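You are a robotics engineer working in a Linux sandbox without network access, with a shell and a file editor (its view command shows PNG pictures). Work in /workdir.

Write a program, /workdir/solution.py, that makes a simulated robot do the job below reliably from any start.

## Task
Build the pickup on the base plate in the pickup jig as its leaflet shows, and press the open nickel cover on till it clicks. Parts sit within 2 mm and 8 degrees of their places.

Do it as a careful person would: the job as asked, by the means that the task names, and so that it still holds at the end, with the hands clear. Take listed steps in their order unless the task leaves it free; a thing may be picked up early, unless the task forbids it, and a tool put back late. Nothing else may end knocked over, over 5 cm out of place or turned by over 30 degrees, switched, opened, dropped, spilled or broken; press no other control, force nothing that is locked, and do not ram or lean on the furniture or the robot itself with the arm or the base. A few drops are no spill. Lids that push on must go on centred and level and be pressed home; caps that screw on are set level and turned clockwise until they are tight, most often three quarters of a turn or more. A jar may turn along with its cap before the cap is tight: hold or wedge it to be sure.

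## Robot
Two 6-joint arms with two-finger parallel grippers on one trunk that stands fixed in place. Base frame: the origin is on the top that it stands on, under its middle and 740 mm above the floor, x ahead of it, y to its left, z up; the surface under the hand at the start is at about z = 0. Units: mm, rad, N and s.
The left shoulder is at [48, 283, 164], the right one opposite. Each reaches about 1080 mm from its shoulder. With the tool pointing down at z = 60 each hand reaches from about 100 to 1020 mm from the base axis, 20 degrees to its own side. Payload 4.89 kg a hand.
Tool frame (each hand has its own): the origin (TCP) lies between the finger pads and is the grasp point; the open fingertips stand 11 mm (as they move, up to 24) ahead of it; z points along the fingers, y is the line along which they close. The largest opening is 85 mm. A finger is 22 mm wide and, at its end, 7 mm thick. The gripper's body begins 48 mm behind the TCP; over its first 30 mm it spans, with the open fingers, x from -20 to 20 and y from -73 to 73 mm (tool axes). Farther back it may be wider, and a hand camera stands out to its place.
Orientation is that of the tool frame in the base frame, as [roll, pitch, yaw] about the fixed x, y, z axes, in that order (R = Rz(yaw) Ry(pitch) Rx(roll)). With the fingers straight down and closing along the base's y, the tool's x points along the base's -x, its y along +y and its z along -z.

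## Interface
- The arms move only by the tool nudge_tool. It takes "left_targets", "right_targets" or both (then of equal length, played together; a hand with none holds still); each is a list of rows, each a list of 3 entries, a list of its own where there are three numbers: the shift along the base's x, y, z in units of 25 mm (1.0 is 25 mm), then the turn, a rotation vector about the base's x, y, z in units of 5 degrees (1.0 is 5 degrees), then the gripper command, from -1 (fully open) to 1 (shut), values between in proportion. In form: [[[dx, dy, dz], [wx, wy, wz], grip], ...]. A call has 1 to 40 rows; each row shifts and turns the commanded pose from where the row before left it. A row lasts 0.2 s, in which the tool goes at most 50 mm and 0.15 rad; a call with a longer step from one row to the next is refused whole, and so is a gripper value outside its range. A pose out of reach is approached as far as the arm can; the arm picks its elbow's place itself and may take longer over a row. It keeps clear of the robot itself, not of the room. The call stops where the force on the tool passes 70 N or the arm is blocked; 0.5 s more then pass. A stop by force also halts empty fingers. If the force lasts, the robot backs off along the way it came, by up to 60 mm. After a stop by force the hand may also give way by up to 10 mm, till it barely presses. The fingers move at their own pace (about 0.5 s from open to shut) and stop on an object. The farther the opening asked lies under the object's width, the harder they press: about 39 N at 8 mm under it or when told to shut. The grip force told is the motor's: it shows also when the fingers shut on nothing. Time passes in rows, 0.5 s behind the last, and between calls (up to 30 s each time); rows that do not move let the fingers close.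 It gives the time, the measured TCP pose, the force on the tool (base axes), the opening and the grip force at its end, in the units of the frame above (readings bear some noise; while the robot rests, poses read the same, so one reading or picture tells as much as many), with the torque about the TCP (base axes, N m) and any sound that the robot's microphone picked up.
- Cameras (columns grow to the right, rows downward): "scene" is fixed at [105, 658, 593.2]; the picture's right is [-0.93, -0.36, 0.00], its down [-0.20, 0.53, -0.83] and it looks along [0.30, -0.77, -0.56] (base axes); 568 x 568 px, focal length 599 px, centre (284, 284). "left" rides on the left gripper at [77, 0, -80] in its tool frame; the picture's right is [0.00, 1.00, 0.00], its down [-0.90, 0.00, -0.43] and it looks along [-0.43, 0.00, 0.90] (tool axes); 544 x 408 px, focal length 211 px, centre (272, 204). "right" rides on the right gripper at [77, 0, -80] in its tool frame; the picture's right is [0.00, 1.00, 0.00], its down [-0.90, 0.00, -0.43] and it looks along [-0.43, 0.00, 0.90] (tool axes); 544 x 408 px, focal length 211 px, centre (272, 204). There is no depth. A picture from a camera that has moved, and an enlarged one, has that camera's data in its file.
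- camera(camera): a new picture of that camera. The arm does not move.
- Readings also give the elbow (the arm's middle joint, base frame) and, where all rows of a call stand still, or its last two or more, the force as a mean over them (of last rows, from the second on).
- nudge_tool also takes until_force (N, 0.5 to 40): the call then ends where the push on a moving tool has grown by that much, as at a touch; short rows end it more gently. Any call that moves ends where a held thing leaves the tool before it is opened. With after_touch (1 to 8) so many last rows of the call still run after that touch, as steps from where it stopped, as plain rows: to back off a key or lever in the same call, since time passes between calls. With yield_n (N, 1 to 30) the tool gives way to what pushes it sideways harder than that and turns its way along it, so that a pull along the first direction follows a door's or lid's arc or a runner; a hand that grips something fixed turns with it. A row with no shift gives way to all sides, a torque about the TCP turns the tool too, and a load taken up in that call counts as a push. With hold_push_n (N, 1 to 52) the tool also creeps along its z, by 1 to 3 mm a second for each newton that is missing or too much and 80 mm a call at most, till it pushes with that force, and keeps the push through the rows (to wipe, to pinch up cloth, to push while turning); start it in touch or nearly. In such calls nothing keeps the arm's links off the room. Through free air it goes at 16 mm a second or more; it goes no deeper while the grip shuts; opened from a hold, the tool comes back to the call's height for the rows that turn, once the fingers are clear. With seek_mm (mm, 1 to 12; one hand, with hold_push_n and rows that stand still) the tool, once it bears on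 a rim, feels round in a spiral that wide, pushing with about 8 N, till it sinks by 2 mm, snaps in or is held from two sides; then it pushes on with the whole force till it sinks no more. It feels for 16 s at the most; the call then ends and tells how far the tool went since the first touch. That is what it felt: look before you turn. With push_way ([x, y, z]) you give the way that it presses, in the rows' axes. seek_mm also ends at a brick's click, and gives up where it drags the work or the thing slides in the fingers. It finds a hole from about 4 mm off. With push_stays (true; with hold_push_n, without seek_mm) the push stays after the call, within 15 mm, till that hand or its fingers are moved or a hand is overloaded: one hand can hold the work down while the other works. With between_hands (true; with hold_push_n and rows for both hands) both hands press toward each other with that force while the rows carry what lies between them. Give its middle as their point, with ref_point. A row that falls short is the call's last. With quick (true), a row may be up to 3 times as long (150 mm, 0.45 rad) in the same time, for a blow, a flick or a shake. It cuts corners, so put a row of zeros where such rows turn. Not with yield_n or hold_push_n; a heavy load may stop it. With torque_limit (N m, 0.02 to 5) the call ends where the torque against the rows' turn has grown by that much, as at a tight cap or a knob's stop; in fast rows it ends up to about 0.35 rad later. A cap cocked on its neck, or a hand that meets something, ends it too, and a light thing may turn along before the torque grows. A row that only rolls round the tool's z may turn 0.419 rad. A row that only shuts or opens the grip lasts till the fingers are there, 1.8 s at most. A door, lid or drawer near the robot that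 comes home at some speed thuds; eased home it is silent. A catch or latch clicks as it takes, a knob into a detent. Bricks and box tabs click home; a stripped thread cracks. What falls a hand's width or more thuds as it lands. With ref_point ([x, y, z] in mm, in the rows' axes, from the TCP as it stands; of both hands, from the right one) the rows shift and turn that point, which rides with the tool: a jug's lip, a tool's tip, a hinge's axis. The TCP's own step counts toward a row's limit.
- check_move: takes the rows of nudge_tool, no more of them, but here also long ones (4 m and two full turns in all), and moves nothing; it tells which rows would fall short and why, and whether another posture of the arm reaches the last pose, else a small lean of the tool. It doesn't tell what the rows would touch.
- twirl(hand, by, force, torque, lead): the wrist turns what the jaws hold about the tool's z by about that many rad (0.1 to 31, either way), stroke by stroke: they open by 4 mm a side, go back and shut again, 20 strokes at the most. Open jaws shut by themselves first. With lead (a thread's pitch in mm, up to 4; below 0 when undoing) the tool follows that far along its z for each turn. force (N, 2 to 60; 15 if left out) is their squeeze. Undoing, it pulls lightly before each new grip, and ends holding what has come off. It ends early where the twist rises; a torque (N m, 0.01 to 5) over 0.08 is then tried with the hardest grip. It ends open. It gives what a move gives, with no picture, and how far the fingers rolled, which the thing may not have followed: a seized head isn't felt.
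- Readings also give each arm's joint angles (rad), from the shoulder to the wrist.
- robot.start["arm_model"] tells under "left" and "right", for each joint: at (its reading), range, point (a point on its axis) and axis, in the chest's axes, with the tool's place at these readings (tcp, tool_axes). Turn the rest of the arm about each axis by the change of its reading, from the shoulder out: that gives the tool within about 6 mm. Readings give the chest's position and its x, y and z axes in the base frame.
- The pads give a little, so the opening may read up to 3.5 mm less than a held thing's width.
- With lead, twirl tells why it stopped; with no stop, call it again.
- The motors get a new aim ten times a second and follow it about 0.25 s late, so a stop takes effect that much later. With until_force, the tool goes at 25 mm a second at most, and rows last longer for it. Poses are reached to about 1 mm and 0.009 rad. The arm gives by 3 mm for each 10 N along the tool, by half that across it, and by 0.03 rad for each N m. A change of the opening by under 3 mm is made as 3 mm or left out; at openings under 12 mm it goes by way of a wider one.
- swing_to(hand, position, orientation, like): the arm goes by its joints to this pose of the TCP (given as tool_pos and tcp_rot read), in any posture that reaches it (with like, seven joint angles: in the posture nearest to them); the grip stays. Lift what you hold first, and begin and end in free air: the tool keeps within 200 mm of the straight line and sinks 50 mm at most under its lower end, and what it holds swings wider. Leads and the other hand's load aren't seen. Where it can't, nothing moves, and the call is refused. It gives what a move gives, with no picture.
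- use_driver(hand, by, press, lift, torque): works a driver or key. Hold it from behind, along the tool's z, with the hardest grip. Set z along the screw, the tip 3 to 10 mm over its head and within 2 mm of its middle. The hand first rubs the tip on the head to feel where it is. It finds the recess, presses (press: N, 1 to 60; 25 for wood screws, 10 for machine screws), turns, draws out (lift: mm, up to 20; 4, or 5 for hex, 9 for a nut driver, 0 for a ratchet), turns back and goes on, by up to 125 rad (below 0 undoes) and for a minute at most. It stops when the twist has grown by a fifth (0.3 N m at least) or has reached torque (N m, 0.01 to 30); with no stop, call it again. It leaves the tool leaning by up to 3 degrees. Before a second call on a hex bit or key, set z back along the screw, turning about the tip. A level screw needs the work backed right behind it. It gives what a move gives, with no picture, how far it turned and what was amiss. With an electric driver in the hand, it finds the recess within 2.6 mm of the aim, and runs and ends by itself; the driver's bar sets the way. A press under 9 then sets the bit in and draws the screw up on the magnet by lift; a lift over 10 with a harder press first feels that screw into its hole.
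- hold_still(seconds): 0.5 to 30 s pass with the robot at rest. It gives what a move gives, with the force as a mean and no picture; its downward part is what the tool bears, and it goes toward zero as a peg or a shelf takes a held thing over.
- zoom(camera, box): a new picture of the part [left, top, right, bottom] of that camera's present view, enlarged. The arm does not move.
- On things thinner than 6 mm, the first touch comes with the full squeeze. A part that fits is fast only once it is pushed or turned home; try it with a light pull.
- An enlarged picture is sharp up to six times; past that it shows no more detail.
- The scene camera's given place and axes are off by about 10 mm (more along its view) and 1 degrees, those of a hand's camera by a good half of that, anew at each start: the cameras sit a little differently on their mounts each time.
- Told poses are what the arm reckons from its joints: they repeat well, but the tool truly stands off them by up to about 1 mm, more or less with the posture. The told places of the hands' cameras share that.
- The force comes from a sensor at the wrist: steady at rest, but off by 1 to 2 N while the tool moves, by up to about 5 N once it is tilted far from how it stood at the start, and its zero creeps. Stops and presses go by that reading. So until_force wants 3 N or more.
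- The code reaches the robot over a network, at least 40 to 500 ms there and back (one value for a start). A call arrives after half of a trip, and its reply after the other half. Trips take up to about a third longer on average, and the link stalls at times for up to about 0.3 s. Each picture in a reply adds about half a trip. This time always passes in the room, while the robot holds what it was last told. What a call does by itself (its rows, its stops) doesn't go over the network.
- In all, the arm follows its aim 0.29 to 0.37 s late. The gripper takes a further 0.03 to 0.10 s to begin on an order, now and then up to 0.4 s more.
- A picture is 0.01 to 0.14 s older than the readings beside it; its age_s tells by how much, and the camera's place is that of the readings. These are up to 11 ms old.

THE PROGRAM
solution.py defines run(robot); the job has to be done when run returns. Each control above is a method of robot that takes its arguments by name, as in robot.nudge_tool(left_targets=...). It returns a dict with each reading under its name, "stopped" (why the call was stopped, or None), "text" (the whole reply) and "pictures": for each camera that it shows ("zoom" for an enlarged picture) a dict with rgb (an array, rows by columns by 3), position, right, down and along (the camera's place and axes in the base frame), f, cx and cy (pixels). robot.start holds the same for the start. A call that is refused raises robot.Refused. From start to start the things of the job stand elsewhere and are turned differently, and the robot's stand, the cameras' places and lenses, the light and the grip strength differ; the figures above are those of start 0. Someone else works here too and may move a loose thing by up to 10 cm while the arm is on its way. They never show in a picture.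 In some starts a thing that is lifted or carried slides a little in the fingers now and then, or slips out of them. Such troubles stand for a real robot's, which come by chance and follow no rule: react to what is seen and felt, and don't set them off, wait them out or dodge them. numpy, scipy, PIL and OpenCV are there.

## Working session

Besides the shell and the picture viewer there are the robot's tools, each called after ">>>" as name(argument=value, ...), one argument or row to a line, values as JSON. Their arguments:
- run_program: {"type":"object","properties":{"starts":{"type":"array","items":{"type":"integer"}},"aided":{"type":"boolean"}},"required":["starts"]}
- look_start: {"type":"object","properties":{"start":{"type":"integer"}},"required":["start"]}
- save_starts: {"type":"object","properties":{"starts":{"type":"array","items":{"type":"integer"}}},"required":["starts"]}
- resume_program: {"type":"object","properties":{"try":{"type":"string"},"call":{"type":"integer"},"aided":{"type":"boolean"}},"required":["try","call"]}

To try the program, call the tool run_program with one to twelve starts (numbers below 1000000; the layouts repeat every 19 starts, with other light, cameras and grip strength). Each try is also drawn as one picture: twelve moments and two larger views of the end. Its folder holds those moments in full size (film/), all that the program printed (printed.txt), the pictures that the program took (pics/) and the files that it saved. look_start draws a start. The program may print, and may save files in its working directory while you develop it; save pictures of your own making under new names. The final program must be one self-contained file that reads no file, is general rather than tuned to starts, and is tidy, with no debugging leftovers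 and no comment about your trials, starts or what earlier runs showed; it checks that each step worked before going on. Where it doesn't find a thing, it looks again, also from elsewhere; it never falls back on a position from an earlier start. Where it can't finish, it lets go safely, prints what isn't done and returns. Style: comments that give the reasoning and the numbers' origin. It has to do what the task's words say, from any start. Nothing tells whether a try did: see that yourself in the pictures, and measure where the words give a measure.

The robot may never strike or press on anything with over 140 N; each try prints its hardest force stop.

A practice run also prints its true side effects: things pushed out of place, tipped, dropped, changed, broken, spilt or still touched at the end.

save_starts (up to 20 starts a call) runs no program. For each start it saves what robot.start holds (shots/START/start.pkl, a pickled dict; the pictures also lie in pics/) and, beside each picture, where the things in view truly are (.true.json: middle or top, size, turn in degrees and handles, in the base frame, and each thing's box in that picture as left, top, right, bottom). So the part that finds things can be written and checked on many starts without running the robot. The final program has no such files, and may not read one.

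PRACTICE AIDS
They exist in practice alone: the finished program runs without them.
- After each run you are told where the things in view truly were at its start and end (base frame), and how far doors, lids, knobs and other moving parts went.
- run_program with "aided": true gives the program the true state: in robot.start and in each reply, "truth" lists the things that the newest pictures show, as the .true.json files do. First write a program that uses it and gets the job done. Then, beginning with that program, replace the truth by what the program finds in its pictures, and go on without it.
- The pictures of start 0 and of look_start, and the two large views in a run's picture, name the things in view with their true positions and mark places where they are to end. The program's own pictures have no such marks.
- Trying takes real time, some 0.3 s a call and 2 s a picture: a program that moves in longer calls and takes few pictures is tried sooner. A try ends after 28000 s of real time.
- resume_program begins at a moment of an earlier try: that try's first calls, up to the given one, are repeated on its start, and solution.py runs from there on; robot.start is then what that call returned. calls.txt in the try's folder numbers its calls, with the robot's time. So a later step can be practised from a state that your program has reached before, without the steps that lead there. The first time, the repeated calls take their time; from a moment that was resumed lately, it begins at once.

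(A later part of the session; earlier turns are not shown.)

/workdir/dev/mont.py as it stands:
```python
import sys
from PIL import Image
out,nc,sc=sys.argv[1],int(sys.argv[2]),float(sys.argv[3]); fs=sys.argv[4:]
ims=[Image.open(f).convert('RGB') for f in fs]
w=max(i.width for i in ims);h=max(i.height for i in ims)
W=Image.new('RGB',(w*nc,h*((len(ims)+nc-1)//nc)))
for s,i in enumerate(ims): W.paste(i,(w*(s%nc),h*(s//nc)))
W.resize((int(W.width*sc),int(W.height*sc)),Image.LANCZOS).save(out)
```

>>> run_program(
  starts=[206,207,208,209,210,211,212,213,214,215,216,217],
)

```text
start 206: the program ran to its end; ended at 711 s after 535 calls; force stops 0; side effects: none; picture: runs/073_start206/film.png
truly, at the start (base frame, mm): bar magnet middle [322.0, 155.0, 16.0], turned -86.0 degrees; maple spacer middle [278.0, 150.0, 16.0], turned -90.0 degrees; maple spacer middle [362.0, 150.0, 16.0], turned -90.0 degrees; cream slug coil middle [233.0, 83.0, 6.0], turned 91.0 degrees; black screw coil middle [216.0, -101.0, 6.0], turned 44.0 degrees; pole slug middle [461.0, 109.0, 7.0], turned -17.0 degrees; open nickel cover middle [438.0, 58.0, 9.0], turned 171.0 degrees; pickup leaflet middle [629.0, 0.0, 133.0], turned -90.0 degrees; white bone nut middle [465.0, 475.0, 5.0], turned -90.0 degrees; brass tuner washer middle [400.0, 380.0, 15.0], turned -90.0 degrees; brass tuner washer middle [400.0, 420.0, 15.0], turned -90.0 degrees; brass tuner washer middle [400.0, 340.0, 15.0], turned -90.0 degrees; tuner leaflet middle [629.0, 610.0, 133.0], turned -90.0 degrees; brass tuner washer middle [400.0, 460.0, 15.0], turned -90.0 degrees; ukulele tuner middle [319.0, 368.0, 21.0], turned -90.0 degrees; ukulele tuner middle [319.0, 418.0, 21.0],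 turned -90.0 degrees
truly, at the end (base frame, mm): bar magnet middle [335.0, 0.0, 28.0], turned -90.0 degrees; maple spacer middle [347.0, 0.0, 28.0], turned -90.0 degrees; maple spacer middle [322.0, 0.0, 28.0], turned -90.0 degrees; cream slug coil middle [326.0, 0.0, 35.0], turned 90.0 degrees; black screw coil middle [344.0, 0.0, 35.0], turned 90.0 degrees; pole slug middle [326.0, 5.0, 38.0], turned -14.0 degrees; pole slug middle [326.0, -5.0, 38.0], turned 176.0 degrees; pole slug middle [326.0, 15.0, 38.0], turned 9.0 degrees; pole slug middle [326.0, -15.0, 38.0], turned -96.0 degrees; pole slug middle [326.0, 25.0, 38.0], turned 82.0 degrees; pole slug middle [325.0, -25.0, 38.0], turned -141.0 degrees; open nickel cover middle [335.0, 0.0, 35.0], turned 90.0 degrees; pickup base plate middle [341.0, -13.0, 24.0], turned -90.0 degrees; pickup leaflet middle [629.0, 0.0, 133.0], turned -90.0 degrees; ukulele tuner middle [319.0, 318.0, 21.0], turned -90.0 degrees; tuner nut middle [250.0, 318.0, 3.0], turned -90.0 degrees

start 207: the program ran to its end; ended at 799 s after 540 calls; force stops 0; side effects: none; picture: runs/073_start207/film.png
truly, at the start (base frame, mm): bar magnet middle [260.0, 104.0, 16.0], turned -90.0 degrees; maple spacer middle [229.0, 100.0, 16.0], turned -89.0 degrees; maple spacer middle [312.0, 100.0, 16.0], turned -90.0 degrees; cream slug coil middle [382.0, 25.0, 6.0], turned 91.0 degrees; black screw coil middle [397.0, -122.0, 6.0], turned -66.0 degrees; pole slug middle [149.0, -190.0, 7.0], turned -168.0 degrees; pole slug middle [264.0, 46.0, 7.0], turned -127.0 degrees; pole slug middle [221.0, -14.0, 7.0], turned -160.0 degrees; pole slug middle [410.0, -57.0, 7.0], turned -130.0 degrees;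 pole slug middle [419.0, -35.0, 7.0], turned 166.0 degrees; pole slug middle [327.0, -141.0, 7.0], turned -28.0 degrees; open nickel cover middle [144.0, 23.0, 9.0], turned 62.0 degrees; pickup leaflet middle [568.0, -47.0, 133.0], turned -88.0 degrees; tuner leaflet middle [579.0, 560.0, 133.0], turned -90.0 degrees; pickup base plate middle [291.0, -63.0, 24.0], turned -90.0 degrees; white bone nut middle [415.0, 425.0, 5.0], turned -90.0 degrees
truly, at the end (base frame, mm): bar magnet middle [285.0, -51.0, 28.0], turned -90.0 degrees; maple spacer middle [298.0, -51.0, 28.0], turned -90.0 degrees; maple spacer middle [273.0, -51.0, 28.0], turned -90.0 degrees; cream slug coil middle [277.0, -50.0, 35.0], turned 90.0 degrees; black screw coil middle [294.0, -51.0, 35.0], turned -90.0 degrees; pole slug middle [276.0, -66.0, 38.0], turned -137.0 degrees; pole slug middle [276.0, -26.0, 38.0], turned -139.0 degrees; pole slug middle [276.0, -76.0, 38.0], turned -165.0 degrees; pole slug middle [277.0, -45.0, 38.0], turned -131.0 degrees; pole slug middle [277.0, -55.0, 38.0], turned 165.0 degrees; pole slug middle [276.0, -35.0, 38.0], turned -14.0 degrees; open nickel cover middle [285.0, -51.0, 35.0], turned 90.0 degrees; pickup base plate middle [291.0, -64.0, 24.0], turned -90.0 degrees; pickup leaflet middle [568.0, -47.0, 133.0], turned -88.0 degrees; ukulele tuner middle [269.0, 268.0, 21.0], turned -90.0 degrees; tuner nut middle [200.0, 268.0, 3.0], turned -90.0 degrees

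start 208: the program ran to its end; ended at 1086 s after 724 calls; force stops 0; side effects: none; picture: runs/073_start208/film.png
truly, at the start (base frame, mm): bar magnet middle [327.0, 48.0, 16.0], turned -79.0 degrees; maple spacer middle [279.0, 52.0, 16.0], turned -89.0 degrees; maple spacer middle [362.0, 50.0, 16.0], turned -90.0 degrees; cream slug coil middle [478.0, -15.0, 6.0], turned -151.0 degrees; black screw coil middle [241.0, -98.0, 6.0], turned 21.0 degrees; pole slug middle [406.0, -78.0, 7.0], turned 116.0 degrees; pole slug middle [419.0, -102.0, 7.0], turned 160.0 degrees; pole slug middle [400.0, -211.0, 7.0], turned -148.0 degrees; open nickel cover middle [488.0, -145.0, 9.0], turned -78.0 degrees; pickup leaflet middle [629.0, -100.0, 133.0], turned -90.0 degrees; brass tuner washer middle [400.0, 240.0, 15.0], turned -90.0 degrees; brass tuner washer middle [400.0, 280.0, 15.0], turned -90.0 degrees; brass tuner washer middle [400.0, 320.0, 15.0], turned -90.0 degrees; white bone nut middle [465.0, 375.0, 5.0], turned -90.0 degrees; brass tuner washer middle [400.0, 360.0, 15.0], turned -90.0 degrees; ukulele tuner middle [319.0, 218.0, 21.0], turned -90.0 degrees
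truly, at the end (base frame, mm): bar magnet middle [336.0, -101.0, 28.0], turned -90.0 degrees; maple spacer middle [324.0, -101.0, 28.0], turned -90.0 degrees; maple spacer middle [349.0, -101.0, 28.0], turned 89.0 degrees; cream slug coil middle [327.0, -101.0, 35.0], turned -90.0 degrees; black screw coil middle [345.0, -101.0, 35.0], turned 90.0 degrees; pole slug middle [327.0, -126.0, 38.0], turned 114.0 degrees; pole slug middle [327.0, -116.0, 38.0], turned 169.0 degrees; pole slug middle [327.0, -86.0, 38.0], turned -58.0 degrees; pole slug middle [327.0, -96.0, 38.0], turned 11.0 degrees; pole slug middle [327.0, -76.0, 38.0], turned 105.0 degrees; pole slug middle [327.0, -106.0, 38.0], turned -148.0 degrees; open nickel cover middle [336.0, -101.0, 35.0], turned -90.0 degrees; pickup base plate middle [341.0, -114.0, 24.0], turned -90.0 degrees; pickup leaflet middle [629.0, -100.0, 133.0], turned -90.0 degrees; ukulele tuner middle [319.0, 218.0, 21.0], turned -90.0 degrees; tuner nut middle [250.0, 218.0, 3.0], turned -90.0 degrees

start 209: the program ran to its end; ended at 708 s after 527 calls; force stops 0; side effects: none; picture: runs/073_start209/film.png
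truly, at the start (base frame, mm): bar magnet middle [306.0, 158.0, 16.0], turned -92.0 degrees; maple spacer middle [278.0, 150.0, 16.0], turned -90.0 degrees; maple spacer middle [362.0, 150.0, 16.0], turned -90.0 degrees; cream slug coil middle [454.0, -200.0, 6.0], turned -1.0 degrees; black screw coil middle [205.0, -15.0, 6.0], turned -102.0 degrees; pole slug middle [439.0, -125.0, 7.0], turned 94.0 degrees; open nickel cover middle [457.0, -32.0, 9.0], turned 16.0 degrees; pickup leaflet middle [629.0, 0.0, 133.0], turned -90.0 degrees; brass tuner washer middle [400.0, 340.0, 15.0], turned -90.0 degrees; brass tuner washer middle [400.0, 380.0, 15.0], turned -90.0 degrees; pickup base plate middle [341.0, -13.0, 24.0], turned -90.0 degrees; brass tuner washer middle [400.0, 420.0, 15.0], turned -90.0 degrees; tuner leaflet middle [629.0, 610.0, 133.0], turned -90.0 degrees; white bone nut middle [465.0, 475.0, 5.0], turned -90.0 degrees; brass tuner washer middle [400.0, 460.0, 15.0], turned -90.0 degrees; cracked bridge middle [355.0, -350.0, 8.0], turned -90.0 degrees
truly, at the end (base frame, mm): bar magnet middle [336.0, -1.0, 28.0], turned 90.0 degrees; maple spacer middle [322.0, -1.0, 28.0], turned 90.0 degrees; maple spacer middle [348.0, -1.0, 28.0], turned -90.0 degrees; cream slug coil middle [326.0, -1.0, 35.0], turned -90.0 degrees; black screw coil middle [345.0, -2.0, 35.0], turned -90.0 degrees; pole slug middle [326.0, -7.0, 38.0], turned -127.0 degrees; pole slug middle [326.0, 14.0, 38.0], turned 97.0 degrees; pole slug middle [326.0, -27.0, 38.0], turned 144.0 degrees; pole slug middle [326.0, 24.0, 38.0], turned 49.0 degrees; pole slug middle [327.0, 4.0, 38.0], turned -158.0 degrees; pole slug middle [326.0, -16.0, 38.0], turned 94.0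 degrees; open nickel cover middle [335.0, -1.0, 35.0], turned 90.0 degrees; pickup base plate middle [341.0, -14.0, 24.0], turned -90.0 degrees; pickup leaflet middle [629.0, 0.0, 133.0], turned -90.0 degrees; ukulele tuner middle [319.0, 318.0, 21.0], turned -90.0 degrees; tuner nut middle [250.0, 318.0, 3.0], turned -90.0 degrees

start 210: the program ran to its end; ended at 1503 s after 821 calls; force stops 0; side effects: none; picture: runs/073_start210/film.png
truly, at the start (base frame, mm): bar magnet middle [329.0, 648.0, 16.0], turned -97.0 degrees; maple spacer middle [278.0, 650.0, 16.0], turned -90.0 degrees; maple spacer middle [362.0, 650.0, 16.0], turned -90.0 degrees; cream slug coil middle [296.0, 742.0, 6.0], turned -109.0 degrees; black screw coil middle [236.0, 492.0, 6.0], turned 24.0 degrees; open nickel cover middle [401.0, 746.0, 9.0], turned -169.0 degrees; brass thumb screw middle [320.0, 53.0, 62.0], turned -90.0 degrees; cover plate middle [320.0, -20.0, 66.0], turned -90.0 degrees; brass thumb screw middle [320.0, -93.0, 62.0], turned -90.0 degrees; tuner nut middle [250.0, 918.0, 3.0], turned -90.0 degrees; tuner nut middle [250.0, 968.0, 3.0], turned -90.0 degrees; tuner nut middle [250.0, 868.0, 3.0], turned -90.0 degrees; ukulele tuner middle [319.0, 918.0, 21.0], turned -90.0 degrees; resonator ukulele middle [320.0, -177.0, 39.0], turned -90.0 degrees; ukulele tuner middle [319.0, 968.0, 21.0], turned -90.0 degrees; ukulele tuner middle [319.0, 868.0, 21.0], turned -90.0 degrees
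truly, at the end (base frame, mm): bar magnet middle [336.0, 501.0, 28.0], turned -90.0 degrees; maple spacer middle [322.0, 501.0, 28.0], turned 90.0 degrees; maple spacer middle [347.0, 500.0, 28.0], turned 90.0 degrees; cream slug coil middle [326.0, 501.0, 35.0], turned -90.0 degrees; black screw coil middle [344.0, 501.0, 35.0], turned 90.0 degrees; pole slug middle [326.0, 496.0, 38.0], turned -156.0 degrees; pole slug middle [326.0, 526.0, 38.0], turned 110.0 degrees; pole slug middle [326.0, 476.0, 38.0], turned 149.0 degrees; pole slug middle [326.0, 486.0, 38.0], turned -167.0 degrees; pole slug middle [326.0, 506.0, 38.0], turned -40.0 degrees; pole slug middle [326.0, 516.0, 38.0], turned -168.0 degrees; open nickel cover middle [335.0, 500.0, 35.0], turned -90.0 degrees; pickup base plate middle [341.0, 487.0, 24.0], turned -90.0 degrees; pickup leaflet middle [621.0, 516.0, 133.0], turned -89.0 degrees; ukulele tuner middle [319.0, 818.0, 21.0], turned -90.0 degrees; tuner nut middle [250.0, 818.0, 3.0], turned -90.0 degrees

start 211: the program ran to its end; ended at 651 s after 503 calls; force stops 0; side effects: none; picture: runs/073_start211/film.png
truly, at the start (base frame, mm): bar magnet middle [327.0, 156.0, 16.0], turned -91.0 degrees; maple spacer middle [282.0, 151.0, 16.0], turned -91.0 degrees; maple spacer middle [362.0, 150.0, 16.0], turned -90.0 degrees; cream slug coil middle [200.0, -128.0, 6.0], turned 24.0 degrees; black screw coil middle [179.0, -225.0, 6.0], turned -91.0 degrees; pole slug middle [474.0, -76.0, 7.0], turned 27.0 degrees; pole slug middle [455.0, 105.0, 7.0], turned 155.0 degrees; pole slug middle [438.0, -60.0, 7.0], turned 34.0 degrees; open nickel cover middle [460.0, -134.0, 9.0], turned 89.0 degrees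; pickup leaflet middle [614.0, 62.0, 133.0], turned -86.0 degrees; brass tuner washer middle [400.0, 340.0, 15.0], turned -90.0 degrees; brass tuner washer middle [400.0, 380.0, 15.0], turned -90.0 degrees; brass tuner washer middle [400.0, 420.0, 15.0], turned -90.0 degrees; white bone nut middle [465.0, 475.0, 5.0], turned -90.0 degrees; ukulele tuner middle [319.0, 318.0, 21.0], turned -90.0 degrees; brass tuner washer middle [400.0, 460.0, 15.0], turned -90.0 degrees
truly, at the end (base frame, mm): bar magnet middle [336.0, 0.0, 28.0], turned 90.0 degrees; maple spacer middle [347.0, -1.0, 28.0], turned -89.0 degrees; maple spacer middle [323.0, 0.0, 28.0], turned -90.0 degrees; cream slug coil middle [326.0, -1.0, 35.0], turned 90.0 degrees; black screw coil middle [345.0, -1.0, 35.0], turned -90.0 degrees; pole slug middle [326.0, -7.0, 38.0], turned 15.0 degrees; pole slug middle [326.0, -26.0, 38.0], turned 35.0 degrees; pole slug middle [326.0, 23.0, 38.0], turned -48.0 degrees; pole slug middle [326.0, 4.0, 38.0], turned 158.0 degrees; pole slug middle [326.0, -17.0, 38.0], turned 111.0 degrees; pole slug middle [325.0, 14.0, 38.0], turned 45.0 degrees; open nickel cover middle [335.0, -1.0, 35.0], turned 91.0 degrees; pickup base plate middle [341.0, -14.0, 24.0], turned -90.0 degrees; pickup leaflet middle [614.0, 62.0, 133.0], turned -86.0 degrees; ukulele tuner middle [319.0, 318.0, 21.0], turned -90.0 degrees; tuner nut middle [250.0, 318.0, 3.0], turned -90.0 degrees

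start 212: the program ran to its end; ended at 829 s after 534 calls; force stops 0; side effects: none; picture: runs/073_start212/film.png
truly, at the start (base frame, mm): bar magnet middle [279.0, 205.0, 16.0], turned -90.0 degrees; maple spacer middle [228.0, 200.0, 16.0], turned -90.0 degrees; maple spacer middle [312.0, 200.0, 16.0], turned -90.0 degrees; cream slug coil middle [425.0, 159.0, 6.0], turned 102.0 degrees; black screw coil middle [146.0, 123.0, 6.0], turned -80.0 degrees; pole slug middle [371.0, 151.0, 7.0], turned -53.0 degrees; pole slug middle [371.0, -91.0, 7.0], turned -105.0 degrees; pole slug middle [336.0, -192.0, 7.0], turned 148.0 degrees; pole slug middle [332.0, -218.0, 7.0], turned -146.0 degrees; pole slug middle [258.0, -195.0, 7.0], turned -166.0 degrees; open nickel cover middle [152.0, -81.0, 9.0], turned 63.0 degrees; pickup leaflet middle [578.0, 84.0, 133.0], turned -91.0 degrees; brass tuner washer middle [350.0, 390.0, 15.0], turned -90.0 degrees; brass tuner washer middle [350.0, 430.0, 15.0], turned -90.0 degrees; cracked bridge middle [305.0, -300.0, 8.0], turned -90.0 degrees; brass thumb screw middle [270.0, -397.0, 62.0], turned -90.0 degrees
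truly, at the end (base frame, mm): bar magnet middle [285.0, 51.0, 28.0], turned -90.0 degrees; maple spacer middle [298.0, 51.0, 28.0], turned -90.0 degrees; maple spacer middle [272.0, 50.0, 28.0], turned -90.0 degrees; cream slug coil middle [276.0, 51.0, 35.0], turned 90.0 degrees; black screw coil middle [294.0, 51.0, 35.0], turned -90.0 degrees; pole slug middle [276.0, 36.0, 38.0], turned -47.0 degrees; pole slug middle [276.0, 27.0, 38.0], turned -105.0 degrees; pole slug middle [276.0, 46.0, 38.0], turned 147.0 degrees; pole slug middle [276.0, 56.0, 38.0], turned 62.0 degrees; pole slug middle [276.0, 66.0, 38.0], turned -131.0 degrees; pole slug middle [276.0, 76.0, 38.0], turned -152.0 degrees; open nickel cover middle [285.0, 51.0, 35.0], turned 90.0 degrees; pickup base plate middle [291.0, 38.0, 24.0], turned -90.0 degrees; pickup leaflet middle [578.0, 84.0, 133.0], turned -91.0 degrees; ukulele tuner middle [269.0, 368.0, 21.0], turned -90.0 degrees; tuner nut middle [200.0, 368.0, 3.0], turned -90.0 degrees

start 213: the program ran to its end; ended at 800 s after 545 calls; force stops 0; side effects: none; picture: runs/073_start213/film.png
truly, at the start (base frame, mm): bar magnet middle [320.0, 250.0, 16.0], turned -90.0 degrees; maple spacer middle [278.0, 250.0, 16.0], turned -90.0 degrees; maple spacer middle [360.0, 249.0, 16.0], turned -86.0 degrees; cream slug coil middle [414.0, -42.0, 6.0], turned -130.0 degrees; black screw coil middle [208.0, -7.0, 6.0], turned 85.0 degrees; pole slug middle [432.0, 11.0, 7.0], turned -99.0 degrees; open nickel cover middle [451.0, 147.0, 9.0], turned 107.0 degrees; pickup leaflet middle [623.0, 120.0, 133.0], turned -91.0 degrees; resonator leaflet middle [629.0, -500.0, 133.0], turned -90.0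 degrees; brass thumb screw middle [320.0, -347.0, 62.0], turned -90.0 degrees; cracked bridge middle [355.0, -250.0, 8.0], turned -90.0 degrees; cover plate middle [320.0, -420.0, 66.0], turned -90.0 degrees; brass thumb screw middle [320.0, -493.0, 62.0], turned -90.0 degrees; resonator ukulele middle [320.0, -577.0, 39.0], turned -90.0 degrees; pickup base plate middle [341.0, 87.0, 24.0], turned -90.0 degrees; brass tuner washer middle [400.0, 440.0, 15.0], turned -90.0 degrees
truly, at the end (base frame, mm): bar magnet middle [335.0, 100.0, 28.0], turned -90.0 degrees; maple spacer middle [323.0, 100.0, 28.0], turned 90.0 degrees; maple spacer middle [348.0, 100.0, 28.0], turned 90.0 degrees; cream slug coil middle [326.0, 99.0, 35.0], turned -90.0 degrees; black screw coil middle [345.0, 99.0, 35.0], turned 90.0 degrees; pole slug middle [326.0, 104.0, 38.0], turned 156.0 degrees; pole slug middle [326.0, 124.0, 38.0], turned 71.0 degrees; pole slug middle [326.0, 74.0, 38.0], turned -136.0 degrees; pole slug middle [326.0, 94.0, 38.0], turned -109.0 degrees; pole slug middle [326.0, 114.0, 38.0], turned -177.0 degrees; pole slug middle [326.0, 84.0, 38.0], turned 132.0 degrees; open nickel cover middle [335.0, 99.0, 35.0], turned 91.0 degrees; pickup base plate middle [341.0, 86.0, 24.0], turned -90.0 degrees; pickup leaflet middle [623.0, 120.0, 133.0], turned -91.0 degrees; ukulele tuner middle [319.0, 418.0, 21.0], turned -90.0 degrees; tuner nut middle [250.0, 418.0, 3.0], turned -90.0 degrees

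start 214: the program ran to its end; ended at 657 s after 501 calls; force stops 0; side effects: none; picture: runs/073_start214/film.png
truly, at the start (base frame, mm): bar magnet middle [315.0, 45.0, 16.0], turned -91.0 degrees; maple spacer middle [278.0, 50.0, 16.0], turned -90.0 degrees; maple spacer middle [354.0, 52.0, 16.0], turned -89.0 degrees; cream slug coil middle [191.0, -1.0, 6.0], turned -165.0 degrees; black screw coil middle [175.0, -70.0, 6.0], turned -73.0 degrees; pole slug middle [423.0, -10.0, 7.0], turned -131.0 degrees; pole slug middle [494.0, -138.0, 7.0], turned 163.0 degrees; open nickel cover middle [434.0, -197.0, 9.0], turned 46.0 degrees; pickup leaflet middle [623.0, 20.0, 133.0], turned -91.0 degrees; tuner leaflet middle [629.0, 510.0, 133.0], turned -90.0 degrees; white bone nut middle [465.0, 375.0, 5.0], turned -90.0 degrees; brass tuner washer middle [400.0, 280.0, 15.0], turned -90.0 degrees; brass tuner washer middle [400.0, 320.0, 15.0], turned -90.0 degrees; cracked bridge middle [355.0, -450.0, 8.0], turned -90.0 degrees; brass thumb screw middle [320.0, -547.0, 62.0], turned -90.0 degrees; pickup base plate middle [341.0, -113.0, 24.0], turned -90.0 degrees
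truly, at the end (base frame, mm): bar magnet middle [335.0, -101.0, 28.0], turned 90.0 degrees; maple spacer middle [347.0, -101.0, 28.0], turned -91.0 degrees; maple spacer middle [322.0, -100.0, 28.0], turned -91.0 degrees; cream slug coil middle [326.0, -101.0, 35.0], turned -90.0 degrees; black screw coil middle [344.0, -101.0, 35.0], turned -90.0 degrees; pole slug middle [326.0, -116.0, 38.0], turned -136.0 degrees; pole slug middle [326.0, -105.0, 38.0], turned -133.0 degrees; pole slug middle [326.0, -76.0, 38.0], turned -66.0 degrees; pole slug middle [326.0, -86.0, 38.0], turned -170.0 degrees; pole slug middle [326.0, -126.0, 38.0], turned 75.0 degrees; pole slug middle [326.0, -96.0, 38.0], turned 165.0 degrees; open nickel cover middle [334.0, -100.0, 35.0], turned 90.0 degrees; pickup base plate middle [341.0, -113.0, 24.0], turned -90.0 degrees; pickup leaflet middle [623.0, 20.0, 133.0], turned -91.0 degrees; ukulele tuner middle [319.0, 218.0, 21.0], turned -90.0 degrees; brass tuner washer middle [400.0, 240.0, 15.0], turned -90.0 degrees

start 215: the program ran to its end; ended at 800 s after 572 calls; force stops 0; side effects: none; picture: runs/073_start215/film.png
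truly, at the start (base frame, mm): bar magnet middle [325.0, 153.0, 16.0], turned -90.0 degrees; maple spacer middle [284.0, 150.0, 16.0], turned -91.0 degrees; maple spacer middle [362.0, 150.0, 16.0], turned -90.0 degrees; cream slug coil middle [227.0, 54.0, 6.0], turned -55.0 degrees; black screw coil middle [450.0, -4.0, 6.0], turned 78.0 degrees; pole slug middle [375.0, -87.0, 7.0], turned 162.0 degrees; pole slug middle [182.0, -234.0, 7.0], turned 58.0 degrees; pole slug middle [498.0, -109.0, 7.0], turned -84.0 degrees; pole slug middle [149.0, -19.0, 7.0], turned 48.0 degrees; open nickel cover middle [416.0, -229.0, 9.0], turned 80.0 degrees; brass tuner washer middle [400.0, 340.0, 15.0], turned -90.0 degrees; pickup leaflet middle [629.0, 0.0, 133.0], turned -90.0 degrees; brass tuner washer middle [400.0, 380.0, 15.0], turned -90.0 degrees; brass tuner washer middle [400.0, 420.0, 15.0], turned -90.0 degrees; white bone nut middle [465.0, 475.0, 5.0], turned -90.0 degrees; cracked bridge middle [355.0, -350.0, 8.0], turned -90.0 degrees
truly, at the end (base frame, mm): bar magnet middle [344.0, 82.0, 8.0], turned 146.0 degrees; maple spacer middle [284.0, 150.0, 16.0], turned -91.0 degrees; maple spacer middle [362.0, 150.0, 16.0], turned -90.0 degrees; cream slug coil middle [227.0, 54.0, 6.0], turned -55.0 degrees; black screw coil middle [450.0, -4.0, 6.0], turned 78.0 degrees; open nickel cover middle [416.0, -229.0, 9.0], turned 80.0 degrees; pickup base plate middle [341.0, -13.0, 24.0], turned -90.0 degrees; pickup leaflet middle [629.0, 0.0, 133.0], turned -90.0 degrees; ukulele tuner middle [319.0, 318.0, 21.0], turned -90.0 degrees; brass tuner washer middle [400.0, 340.0, 15.0], turned -90.0 degrees; tuner nut middle [250.0, 318.0, 3.0], turned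 -90.0 degrees; cracked bridge middle [355.0, -350.0, 8.0], turned -90.0 degrees; ukulele tuner middle [319.0, 368.0, 21.0], turned -90.0 degrees; brass tuner washer middle [400.0, 380.0, 15.0], turned -90.0 degrees; tuner nut middle [250.0, 368.0, 3.0], turned -90.0 degrees
Stopped: the magnet could not be put in its place. Not done: magnet, spacer, spacer, black coil, cream coil, slug, slug, slug, slug, slug, slug, cover, the cover's click.

start 216: the program ran to its end; ended at 707 s after 500 calls; force stops 0; side effects: none; picture: runs/073_start216/film.png
truly, at the start (base frame, mm): bar magnet middle [273.0, 99.0, 16.0], turned -81.0 degrees; maple spacer middle [228.0, 100.0, 16.0], turned -90.0 degrees; maple spacer middle [312.0, 100.0, 16.0], turned -90.0 degrees; black screw coil middle [398.0, -36.0, 6.0], turned -109.0 degrees; pole slug middle [384.0, -102.0, 7.0], turned -155.0 degrees; pole slug middle [377.0, -126.0, 7.0], turned 173.0 degrees; pole slug middle [419.0, 25.0, 7.0], turned 6.0 degrees; open nickel cover middle [160.0, 27.0, 9.0], turned 12.0 degrees; pickup leaflet middle [579.0, -50.0, 133.0], turned -90.0 degrees; resonator leaflet middle [579.0, -650.0, 133.0], turned -90.0 degrees; brass tuner washer middle [350.0, 290.0, 15.0], turned -90.0 degrees; brass tuner washer middle [350.0, 330.0, 15.0], turned -90.0 degrees
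truly, at the end (base frame, mm): bar magnet middle [285.0, -51.0, 28.0], turned -90.0 degrees; maple spacer middle [298.0, -51.0, 28.0], turned -90.0 degrees; maple spacer middle [273.0, -51.0, 28.0], turned -90.0 degrees; cream slug coil middle [277.0, -51.0, 35.0], turned 89.0 degrees; black screw coil middle [295.0, -51.0, 35.0], turned -90.0 degrees; pole slug middle [277.0, -36.0, 38.0], turned -162.0 degrees; pole slug middle [276.0, -46.0, 38.0], turned -169.0 degrees; pole slug middle [276.0, -76.0, 38.0], turned 124.0 degrees; pole slug middle [277.0, -26.0, 38.0], turned 6.0 degrees; pole slug middle [277.0, -66.0, 38.0], turned -4.0 degrees; pole slug middle [277.0, -56.0, 38.0], turned -146.0 degrees; open nickel cover middle [285.0, -51.0, 35.0], turned 89.0 degrees; pickup base plate middle [291.0, -64.0, 24.0], turned -90.0 degrees; pickup leaflet middle [579.0, -50.0, 133.0], turned -90.0 degrees; ukulele tuner middle [269.0, 268.0, 21.0], turned -90.0 degrees; tuner nut middle [200.0, 268.0, 3.0], turned -90.0 degrees

start 217: the program ran to its end; ended at 1256 s after 854 calls; force stops 0; side effects: none; picture: runs/073_start217/film.png
truly, at the start (base frame, mm): bar magnet middle [307.0, 52.0, 16.0], turned -90.0 degrees; maple spacer middle [278.0, 50.0, 16.0], turned -90.0 degrees; maple spacer middle [362.0, 50.0, 16.0], turned -90.0 degrees; cream slug coil middle [460.0, -30.0, 6.0], turned 147.0 degrees; black screw coil middle [473.0, -241.0, 6.0], turned -133.0 degrees; pole slug middle [390.0, -199.0, 7.0], turned 69.0 degrees; open nickel cover middle [446.0, -112.0, 9.0], turned 67.0 degrees; pickup leaflet middle [629.0, -100.0, 133.0], turned -90.0 degrees; brass tuner washer middle [400.0, 240.0, 15.0],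 turned -90.0 degrees; brass tuner washer middle [400.0, 280.0, 15.0], turned -90.0 degrees; brass tuner washer middle [400.0, 320.0, 15.0], turned -90.0 degrees; ukulele tuner middle [319.0, 218.0, 21.0], turned -90.0 degrees; white bone nut middle [465.0, 375.0, 5.0], turned -90.0 degrees; brass tuner washer middle [400.0, 360.0, 15.0], turned -90.0 degrees; ukulele tuner middle [319.0, 268.0, 21.0], turned -90.0 degrees; pickup base plate middle [341.0, -113.0, 24.0], turned -90.0 degrees
truly, at the end (base frame, mm): bar magnet middle [336.0, -101.0, 28.0], turned -90.0 degrees; maple spacer middle [348.0, -101.0, 28.0], turned -90.0 degrees; maple spacer middle [323.0, -101.0, 28.0], turned -90.0 degrees; cream slug coil middle [326.0, -101.0, 35.0], turned 90.0 degrees; black screw coil middle [345.0, -101.0, 35.0], turned -90.0 degrees; pole slug middle [326.0, -76.0, 38.0], turned -97.0 degrees; pole slug middle [326.0, -117.0, 38.0], turned 100.0 degrees; pole slug middle [326.0, -86.0, 38.0], turned 27.0 degrees; pole slug middle [326.0, -96.0, 38.0], turned 43.0 degrees; pole slug middle [326.0, -127.0, 38.0], turned 137.0 degrees; pole slug middle [326.0, -106.0, 38.0], turned 73.0 degrees; open nickel cover middle [335.0, -101.0, 35.0], turned 90.0 degrees; pickup base plate middle [341.0, -114.0, 24.0], turned -90.0 degrees; pickup leaflet middle [629.0, -100.0, 133.0], turned -90.0 degrees; ukulele tuner middle [319.0, 218.0, 21.0], turned -90.0 degrees; brass tuner washer middle [400.0, 240.0, 15.0], turned -90.0 degrees
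```

View /workdir/runs/073_start215/film.png

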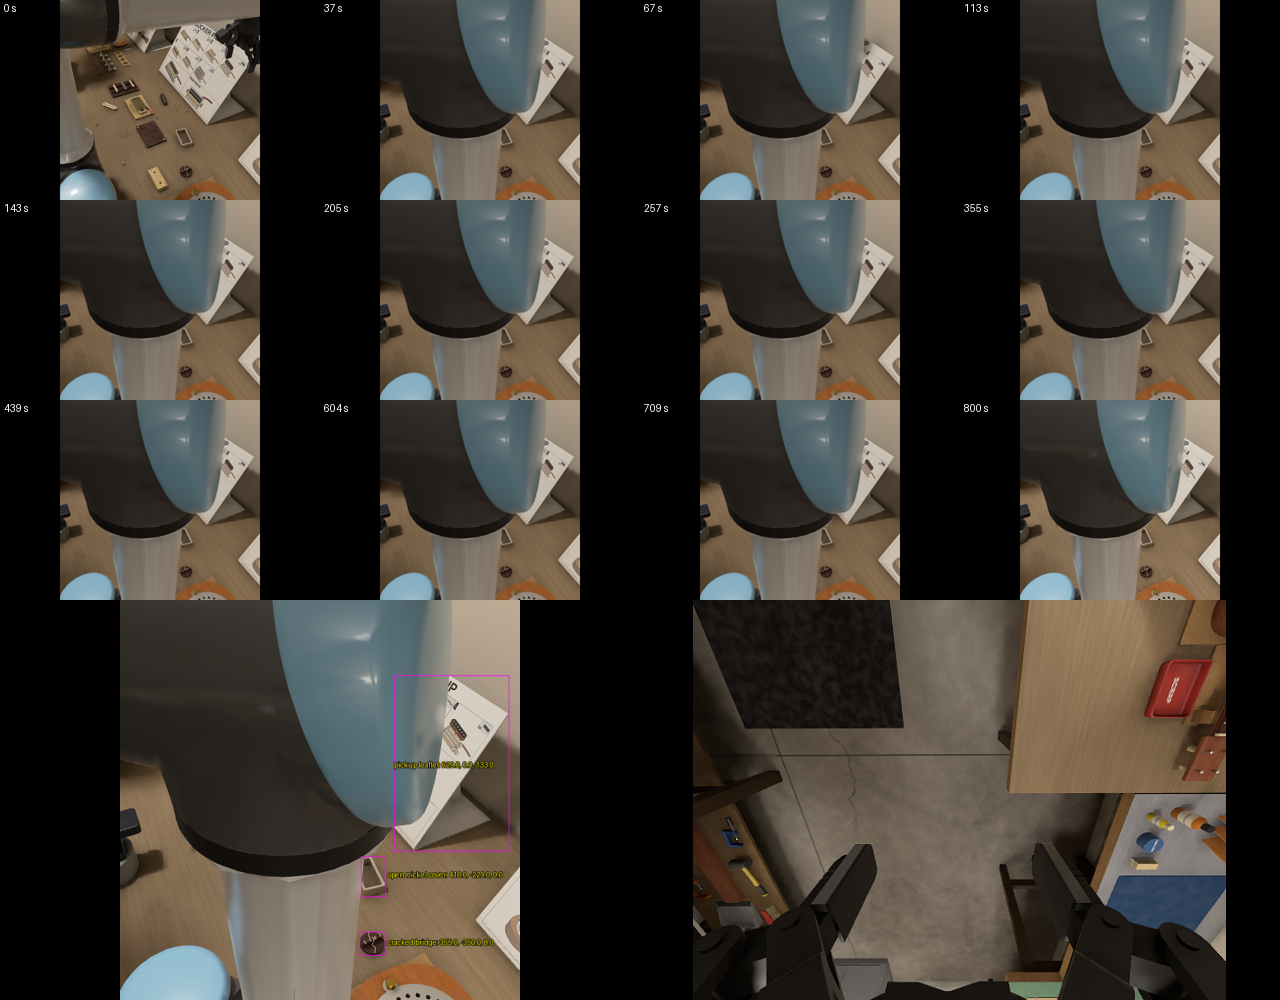

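```bash
cd /workdir; cat dev/nl.py; python dev/nl.py 073_start215 60 180 | cut -c1-170
```

```text
# nl.py run from to [maxz]: pictures of a run without logger: where each looked
import json,glob,sys,numpy as np
fs=sorted(glob.glob('/workdir/runs/%s/pics/*zoom.json'%sys.argv[1]),key=lambda f:int(f.split('/')[-1].split('_')[0]))
out=[]
for f in fs:
    n=int(f.split('/')[-1].split('_')[0])
    if not int(sys.argv[2])<=n<=int(sys.argv[3]): continue
    m=json.load(open(f)); p=np.array(m['position'])
    if len(sys.argv)>4 and p[2]>float(sys.argv[4]): continue
    d=np.array(m['along'])+np.array(m['right'])*(272-m['cx'])/m['f']+np.array(m['down'])*(204-m['cy'])/m['f']
    q=p+d*(12-p[2])/d[2]
    out.append('%d:z%d(%d,%d)'%(n,p[2],q[0],q[1]))
print(' '.join(out))
62:z360(315,-8) 64:z360(315,-244) 66:z360(166,-244) 69:z360(166,-7) 71:z360(167,229) 74:z259(324,145) 76:z260(326,146) 82:z174(334,153) 84:z130(334,155) 99:z174(340,-9) 1
```

```bash
cd /workdir; python dev/nl.py 073_start215 60 600; sed -n 78,135p runs/073_start215/calls.txt | cut -c1-150
```

```text
62:z360(315,-8) 64:z360(315,-244) 66:z360(166,-244) 69:z360(166,-7) 71:z360(167,229) 74:z259(324,145) 76:z260(326,146) 82:z174(334,153) 84:z130(334,155) 99:z174(340,-9) 101:z360(329,69) 104:z260(345,74) 106:z260(343,71) 112:z175(339,76) 114:z124(337,77) 126:z175(351,74) 128:z119(350,74) 140:z175(340,-9) 142:z359(344,72) 144:z260(345,74) 146:z260(342,72) 152:z175(339,76) 154:z123(337,77) 165:z175(351,74) 168:z118(350,73) 179:z176(340,-9) 181:z360(344,72) 183:z260(344,74) 185:z260(342,72) 191:z175(338,76) 193:z125(336,77) 204:z175(350,74) 206:z118(350,73) 217:z175(340,-9) 219:z361(344,72) 222:z260(345,74) 224:z260(343,71) 229:z175(339,76) 231:z123(337,77) 242:z175(351,73) 244:z118(350,73) 255:z175(341,-9) 257:z361(344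,73) 260:z261(344,73) 262:z260(341,71) 267:z175(350,73) 269:z116(350,74) 280:z175(340,-9) 282:z361(347,75) 284:z261(346,74) 286:z260(343,72) 292:z175(350,73) 294:z116(350,74) 305:z174(340,-9) 307:z360(347,75) 309:z260(346,74) 311:z261(343,72) 316:z176(339,76) 318:z124(337,77) 329:z175(351,73) 331:z118(350,73) 342:z175(340,-8) 344:z361(344,72) 346:z259(344,73) 348:z260(342,71) 354:z175(339,76) 356:z124(337,77) 366:z175(351,74) 368:z118(350,73) 379:z175(340,-9) 381:z361(344,72) 383:z260(344,74) 385:z260(341,71) 391:z175(350,74) 393:z118(350,74) 403:z175(340,-9) 405:z361(346,75) 407:z260(344,74) 410:z260(342,71) 415:z175(339,76) 417:z124(337,77) 427:z176(351,74) 430:z119(350,73) 440:z175(341,-9) 442:z360(344,73) 444:z260(345,73) 446:z260(342,71) 451:z175(339,76) 454:z123(337,77) 464:z175(351,73) 466:z119(350,73) 477:z175(341,-9) 479:z360(345,72) 481:z260(345,73) 483:z260(343,71) 488:z175(350,73) 490:z117(349,74) 500:z176(341,-9) 503:z360(346,74) 505:z261(345,74) 507:z260(342,72) 512:z175(337,77) 514:z120(336,78) 524:z175(350,73) 526:z115(350,72) 537:z175(350,73) 539:z114(350,73) 549:z175(340,-8) 551:z361(354,83) 553:z259(343,74) 555:z260(341,72) 561:z175(338,76) 563:z125(336,77) 573:z175(350,75) 575:z118(349,74) 586:z176(340,-8) 588:z360(344,72) 590:z259(343,74) 592:z261(341,72) 597:z175(337,76) 599:z124(335,78)
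78 118.8 s nudge_tool
79 120.8 s nudge_tool
80 120.9 s check_move
81 122.6 s nudge_tool
82 122.8 s zoom
83 125.2 s nudge_tool
84 125.3 s zoom
85 127.4 s nudge_tool
86 127.6 s zoom
87 129.2 s nudge_tool
88 129.3 s zoom
89 131.6 s check_move
90 131.8 s check_move
91 133.9 s nudge_tool
92 135.0 s nudge_tool
93 135.1 s zoom
94 138.8 s nudge_tool
95 138.9 s zoom
96 140.2 s nudge_tool
97 142.8 s nudge_tool
98 143.7 s nudge_tool
99 145.6 s nudge_tool
100 145.8 s check_move
101 147.3 s nudge_tool
102 147.4 s check_move
103 150.7 s nudge_tool
104 152.1 s nudge_tool
105 152.3 s zoom
106 156.3 s nudge_tool
107 156.6 s zoom
108 157.8 s nudge_tool
109 161.0 s nudge_tool
110 162.1 s nudge_tool
111 163.0 s nudge_tool
112 165.0 s nudge_tool
113 166.9 s nudge_tool
114 168.7 s nudge_tool
115 168.9 s check_move
116 171.3 s nudge_tool
117 171.6 s zoom
118 173.9 s nudge_tool
119 174.1 s zoom
120 176.1 s nudge_tool
121 176.2 s zoom
122 177.8 s nudge_tool
123 178.0 s zoom
124 180.3 s check_move
125 180.5 s check_move
126 182.6 s nudge_tool
127 183.9 s nudge_tool
128 184.1 s zoom
129 187.8 s nudge_tool
130 187.9 s zoom
131 189.2 s nudge_tool
132 191.4 s nudge_tool
133 192.5 s nudge_tool
134 194.4 s nudge_tool
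135 194.6 s check_move
```

```bash
cd /workdir; R=runs/073_start215/pics; python dev/mont.py pics/a.png 3 0.75 $R/101_zoom.png $R/104_zoom.png $R/106_zoom.png $R/112_zoom.png $R/114_zoom.png $R/126_zoom.png $R/128_zoom.png $R/144_zoom.png $R/599_zoom.png; cat dev/nol.py; cat dev/res2.py
```

```text
# offline helpers for runs without the logger: N=NoLog(run); N.calibrate(); N.view(n)
exec(open('/workdir/dev/off.py').read()); exec(open('/workdir/dev/job.py').read())
class FakeHand(Hand):
    def __init__(s,N,side,base): s.N=N; s.side=side; s.base=np.array(base,float); s.mount=np.zeros(6); s.width=20; s.queue=[]
    def open_to(s,w): s.width=w; s.sync()
    def overlook(s,*a): pass
    def reaches(s,*a): return True
    def sync(s):
        if s.queue:
            e,a=s.N.view(s.queue[0]).told; s.axes=a@CAMERA_AXES.T; s.pos=e-s.axes@CAMERA_AT; s.aim,s.aim_axes=s.pos,s.axes
    def move(s,*a,**k): s.sync(); return True
    def look(s,*a): return s.N.view(s.queue.pop(0),s.mount)
class NoLog:
    def __init__(s,d):
        s.d='/workdir/runs/'+d; s.ns=sorted(int(f.split('/')[-1].split('_')[0]) for f in glob.glob(s.d+'/pics/*zoom.json')); s.mount=np.zeros(6)
    def view(s,n,mount=None):
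        m=json.load(open('%s/pics/%03d_zoom.json'%(s.d,n))); v=View(dict(m,rgb=cv2.imread('%s/pics/%03d_zoom.png'%(s.d,n))[...,::-1].copy()),s.mount if mount is None else mount); v.n=n; return v
    def calibrate(s,plate,side,base,first=1):
        j=Job.__new__(Job); j.hand=h=FakeHand(s,side,base); h.queue=s.ns[first:]; h.sync(); j.plate=Pose(plate,np.eye(3))
        ok=j.calibrate(); p=j.plate.pos.copy(); ok2=j.tie_to_fingers(); s.mount=h.mount; j.bench=j.plate.pos[2]-PLATE_TOP
        j.to_do=list(STEPS); j.surveys=0; j.missed=[]; j.held=None; s.job=j
        print(ok,ok2,'mount',h.mount*[1,1,1,1e3,1e3,1e3],'plate',j.plate.pos,j.plate.score,'tie',j.plate.pos-p,'next',h.queue[0]); return j
# res2.py experiment.py side mount(6, comma; mrad) plate(x,y,z) : solution.py for resuming a run that had no logger
import sys
m=[float(x) for x in sys.argv[3].split(',')]; m=m[:3]+[x/1e3 for x in m[3:]]; p=[float(x) for x in sys.argv[4].split(',')]
I=[[1.,0,0],[0,1.,0],[0,0,1.]]
st=dict(side=sys.argv[2],mount=m,plate=(p,I),coil=([p[0]-9,p[1],p[2]+15],I),held=None,todo=[],wood=[140,110,80],grip=-1,last=None,lens=211.0)
src=open('/workdir/dev/res.py').read(); head=src[src.index("head='''")+8:src.index("'''%(")]%(st,)
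src=''.join(open('/workdir/dev/'+f).read() for f in ('core.py','vis.py','job.py','log.py'))+head+open(sys.argv[1]).read()+'\nJob.build=exp\n'
open('/workdir/solution.py','w').write(src); compile(src,'s','exec')
```

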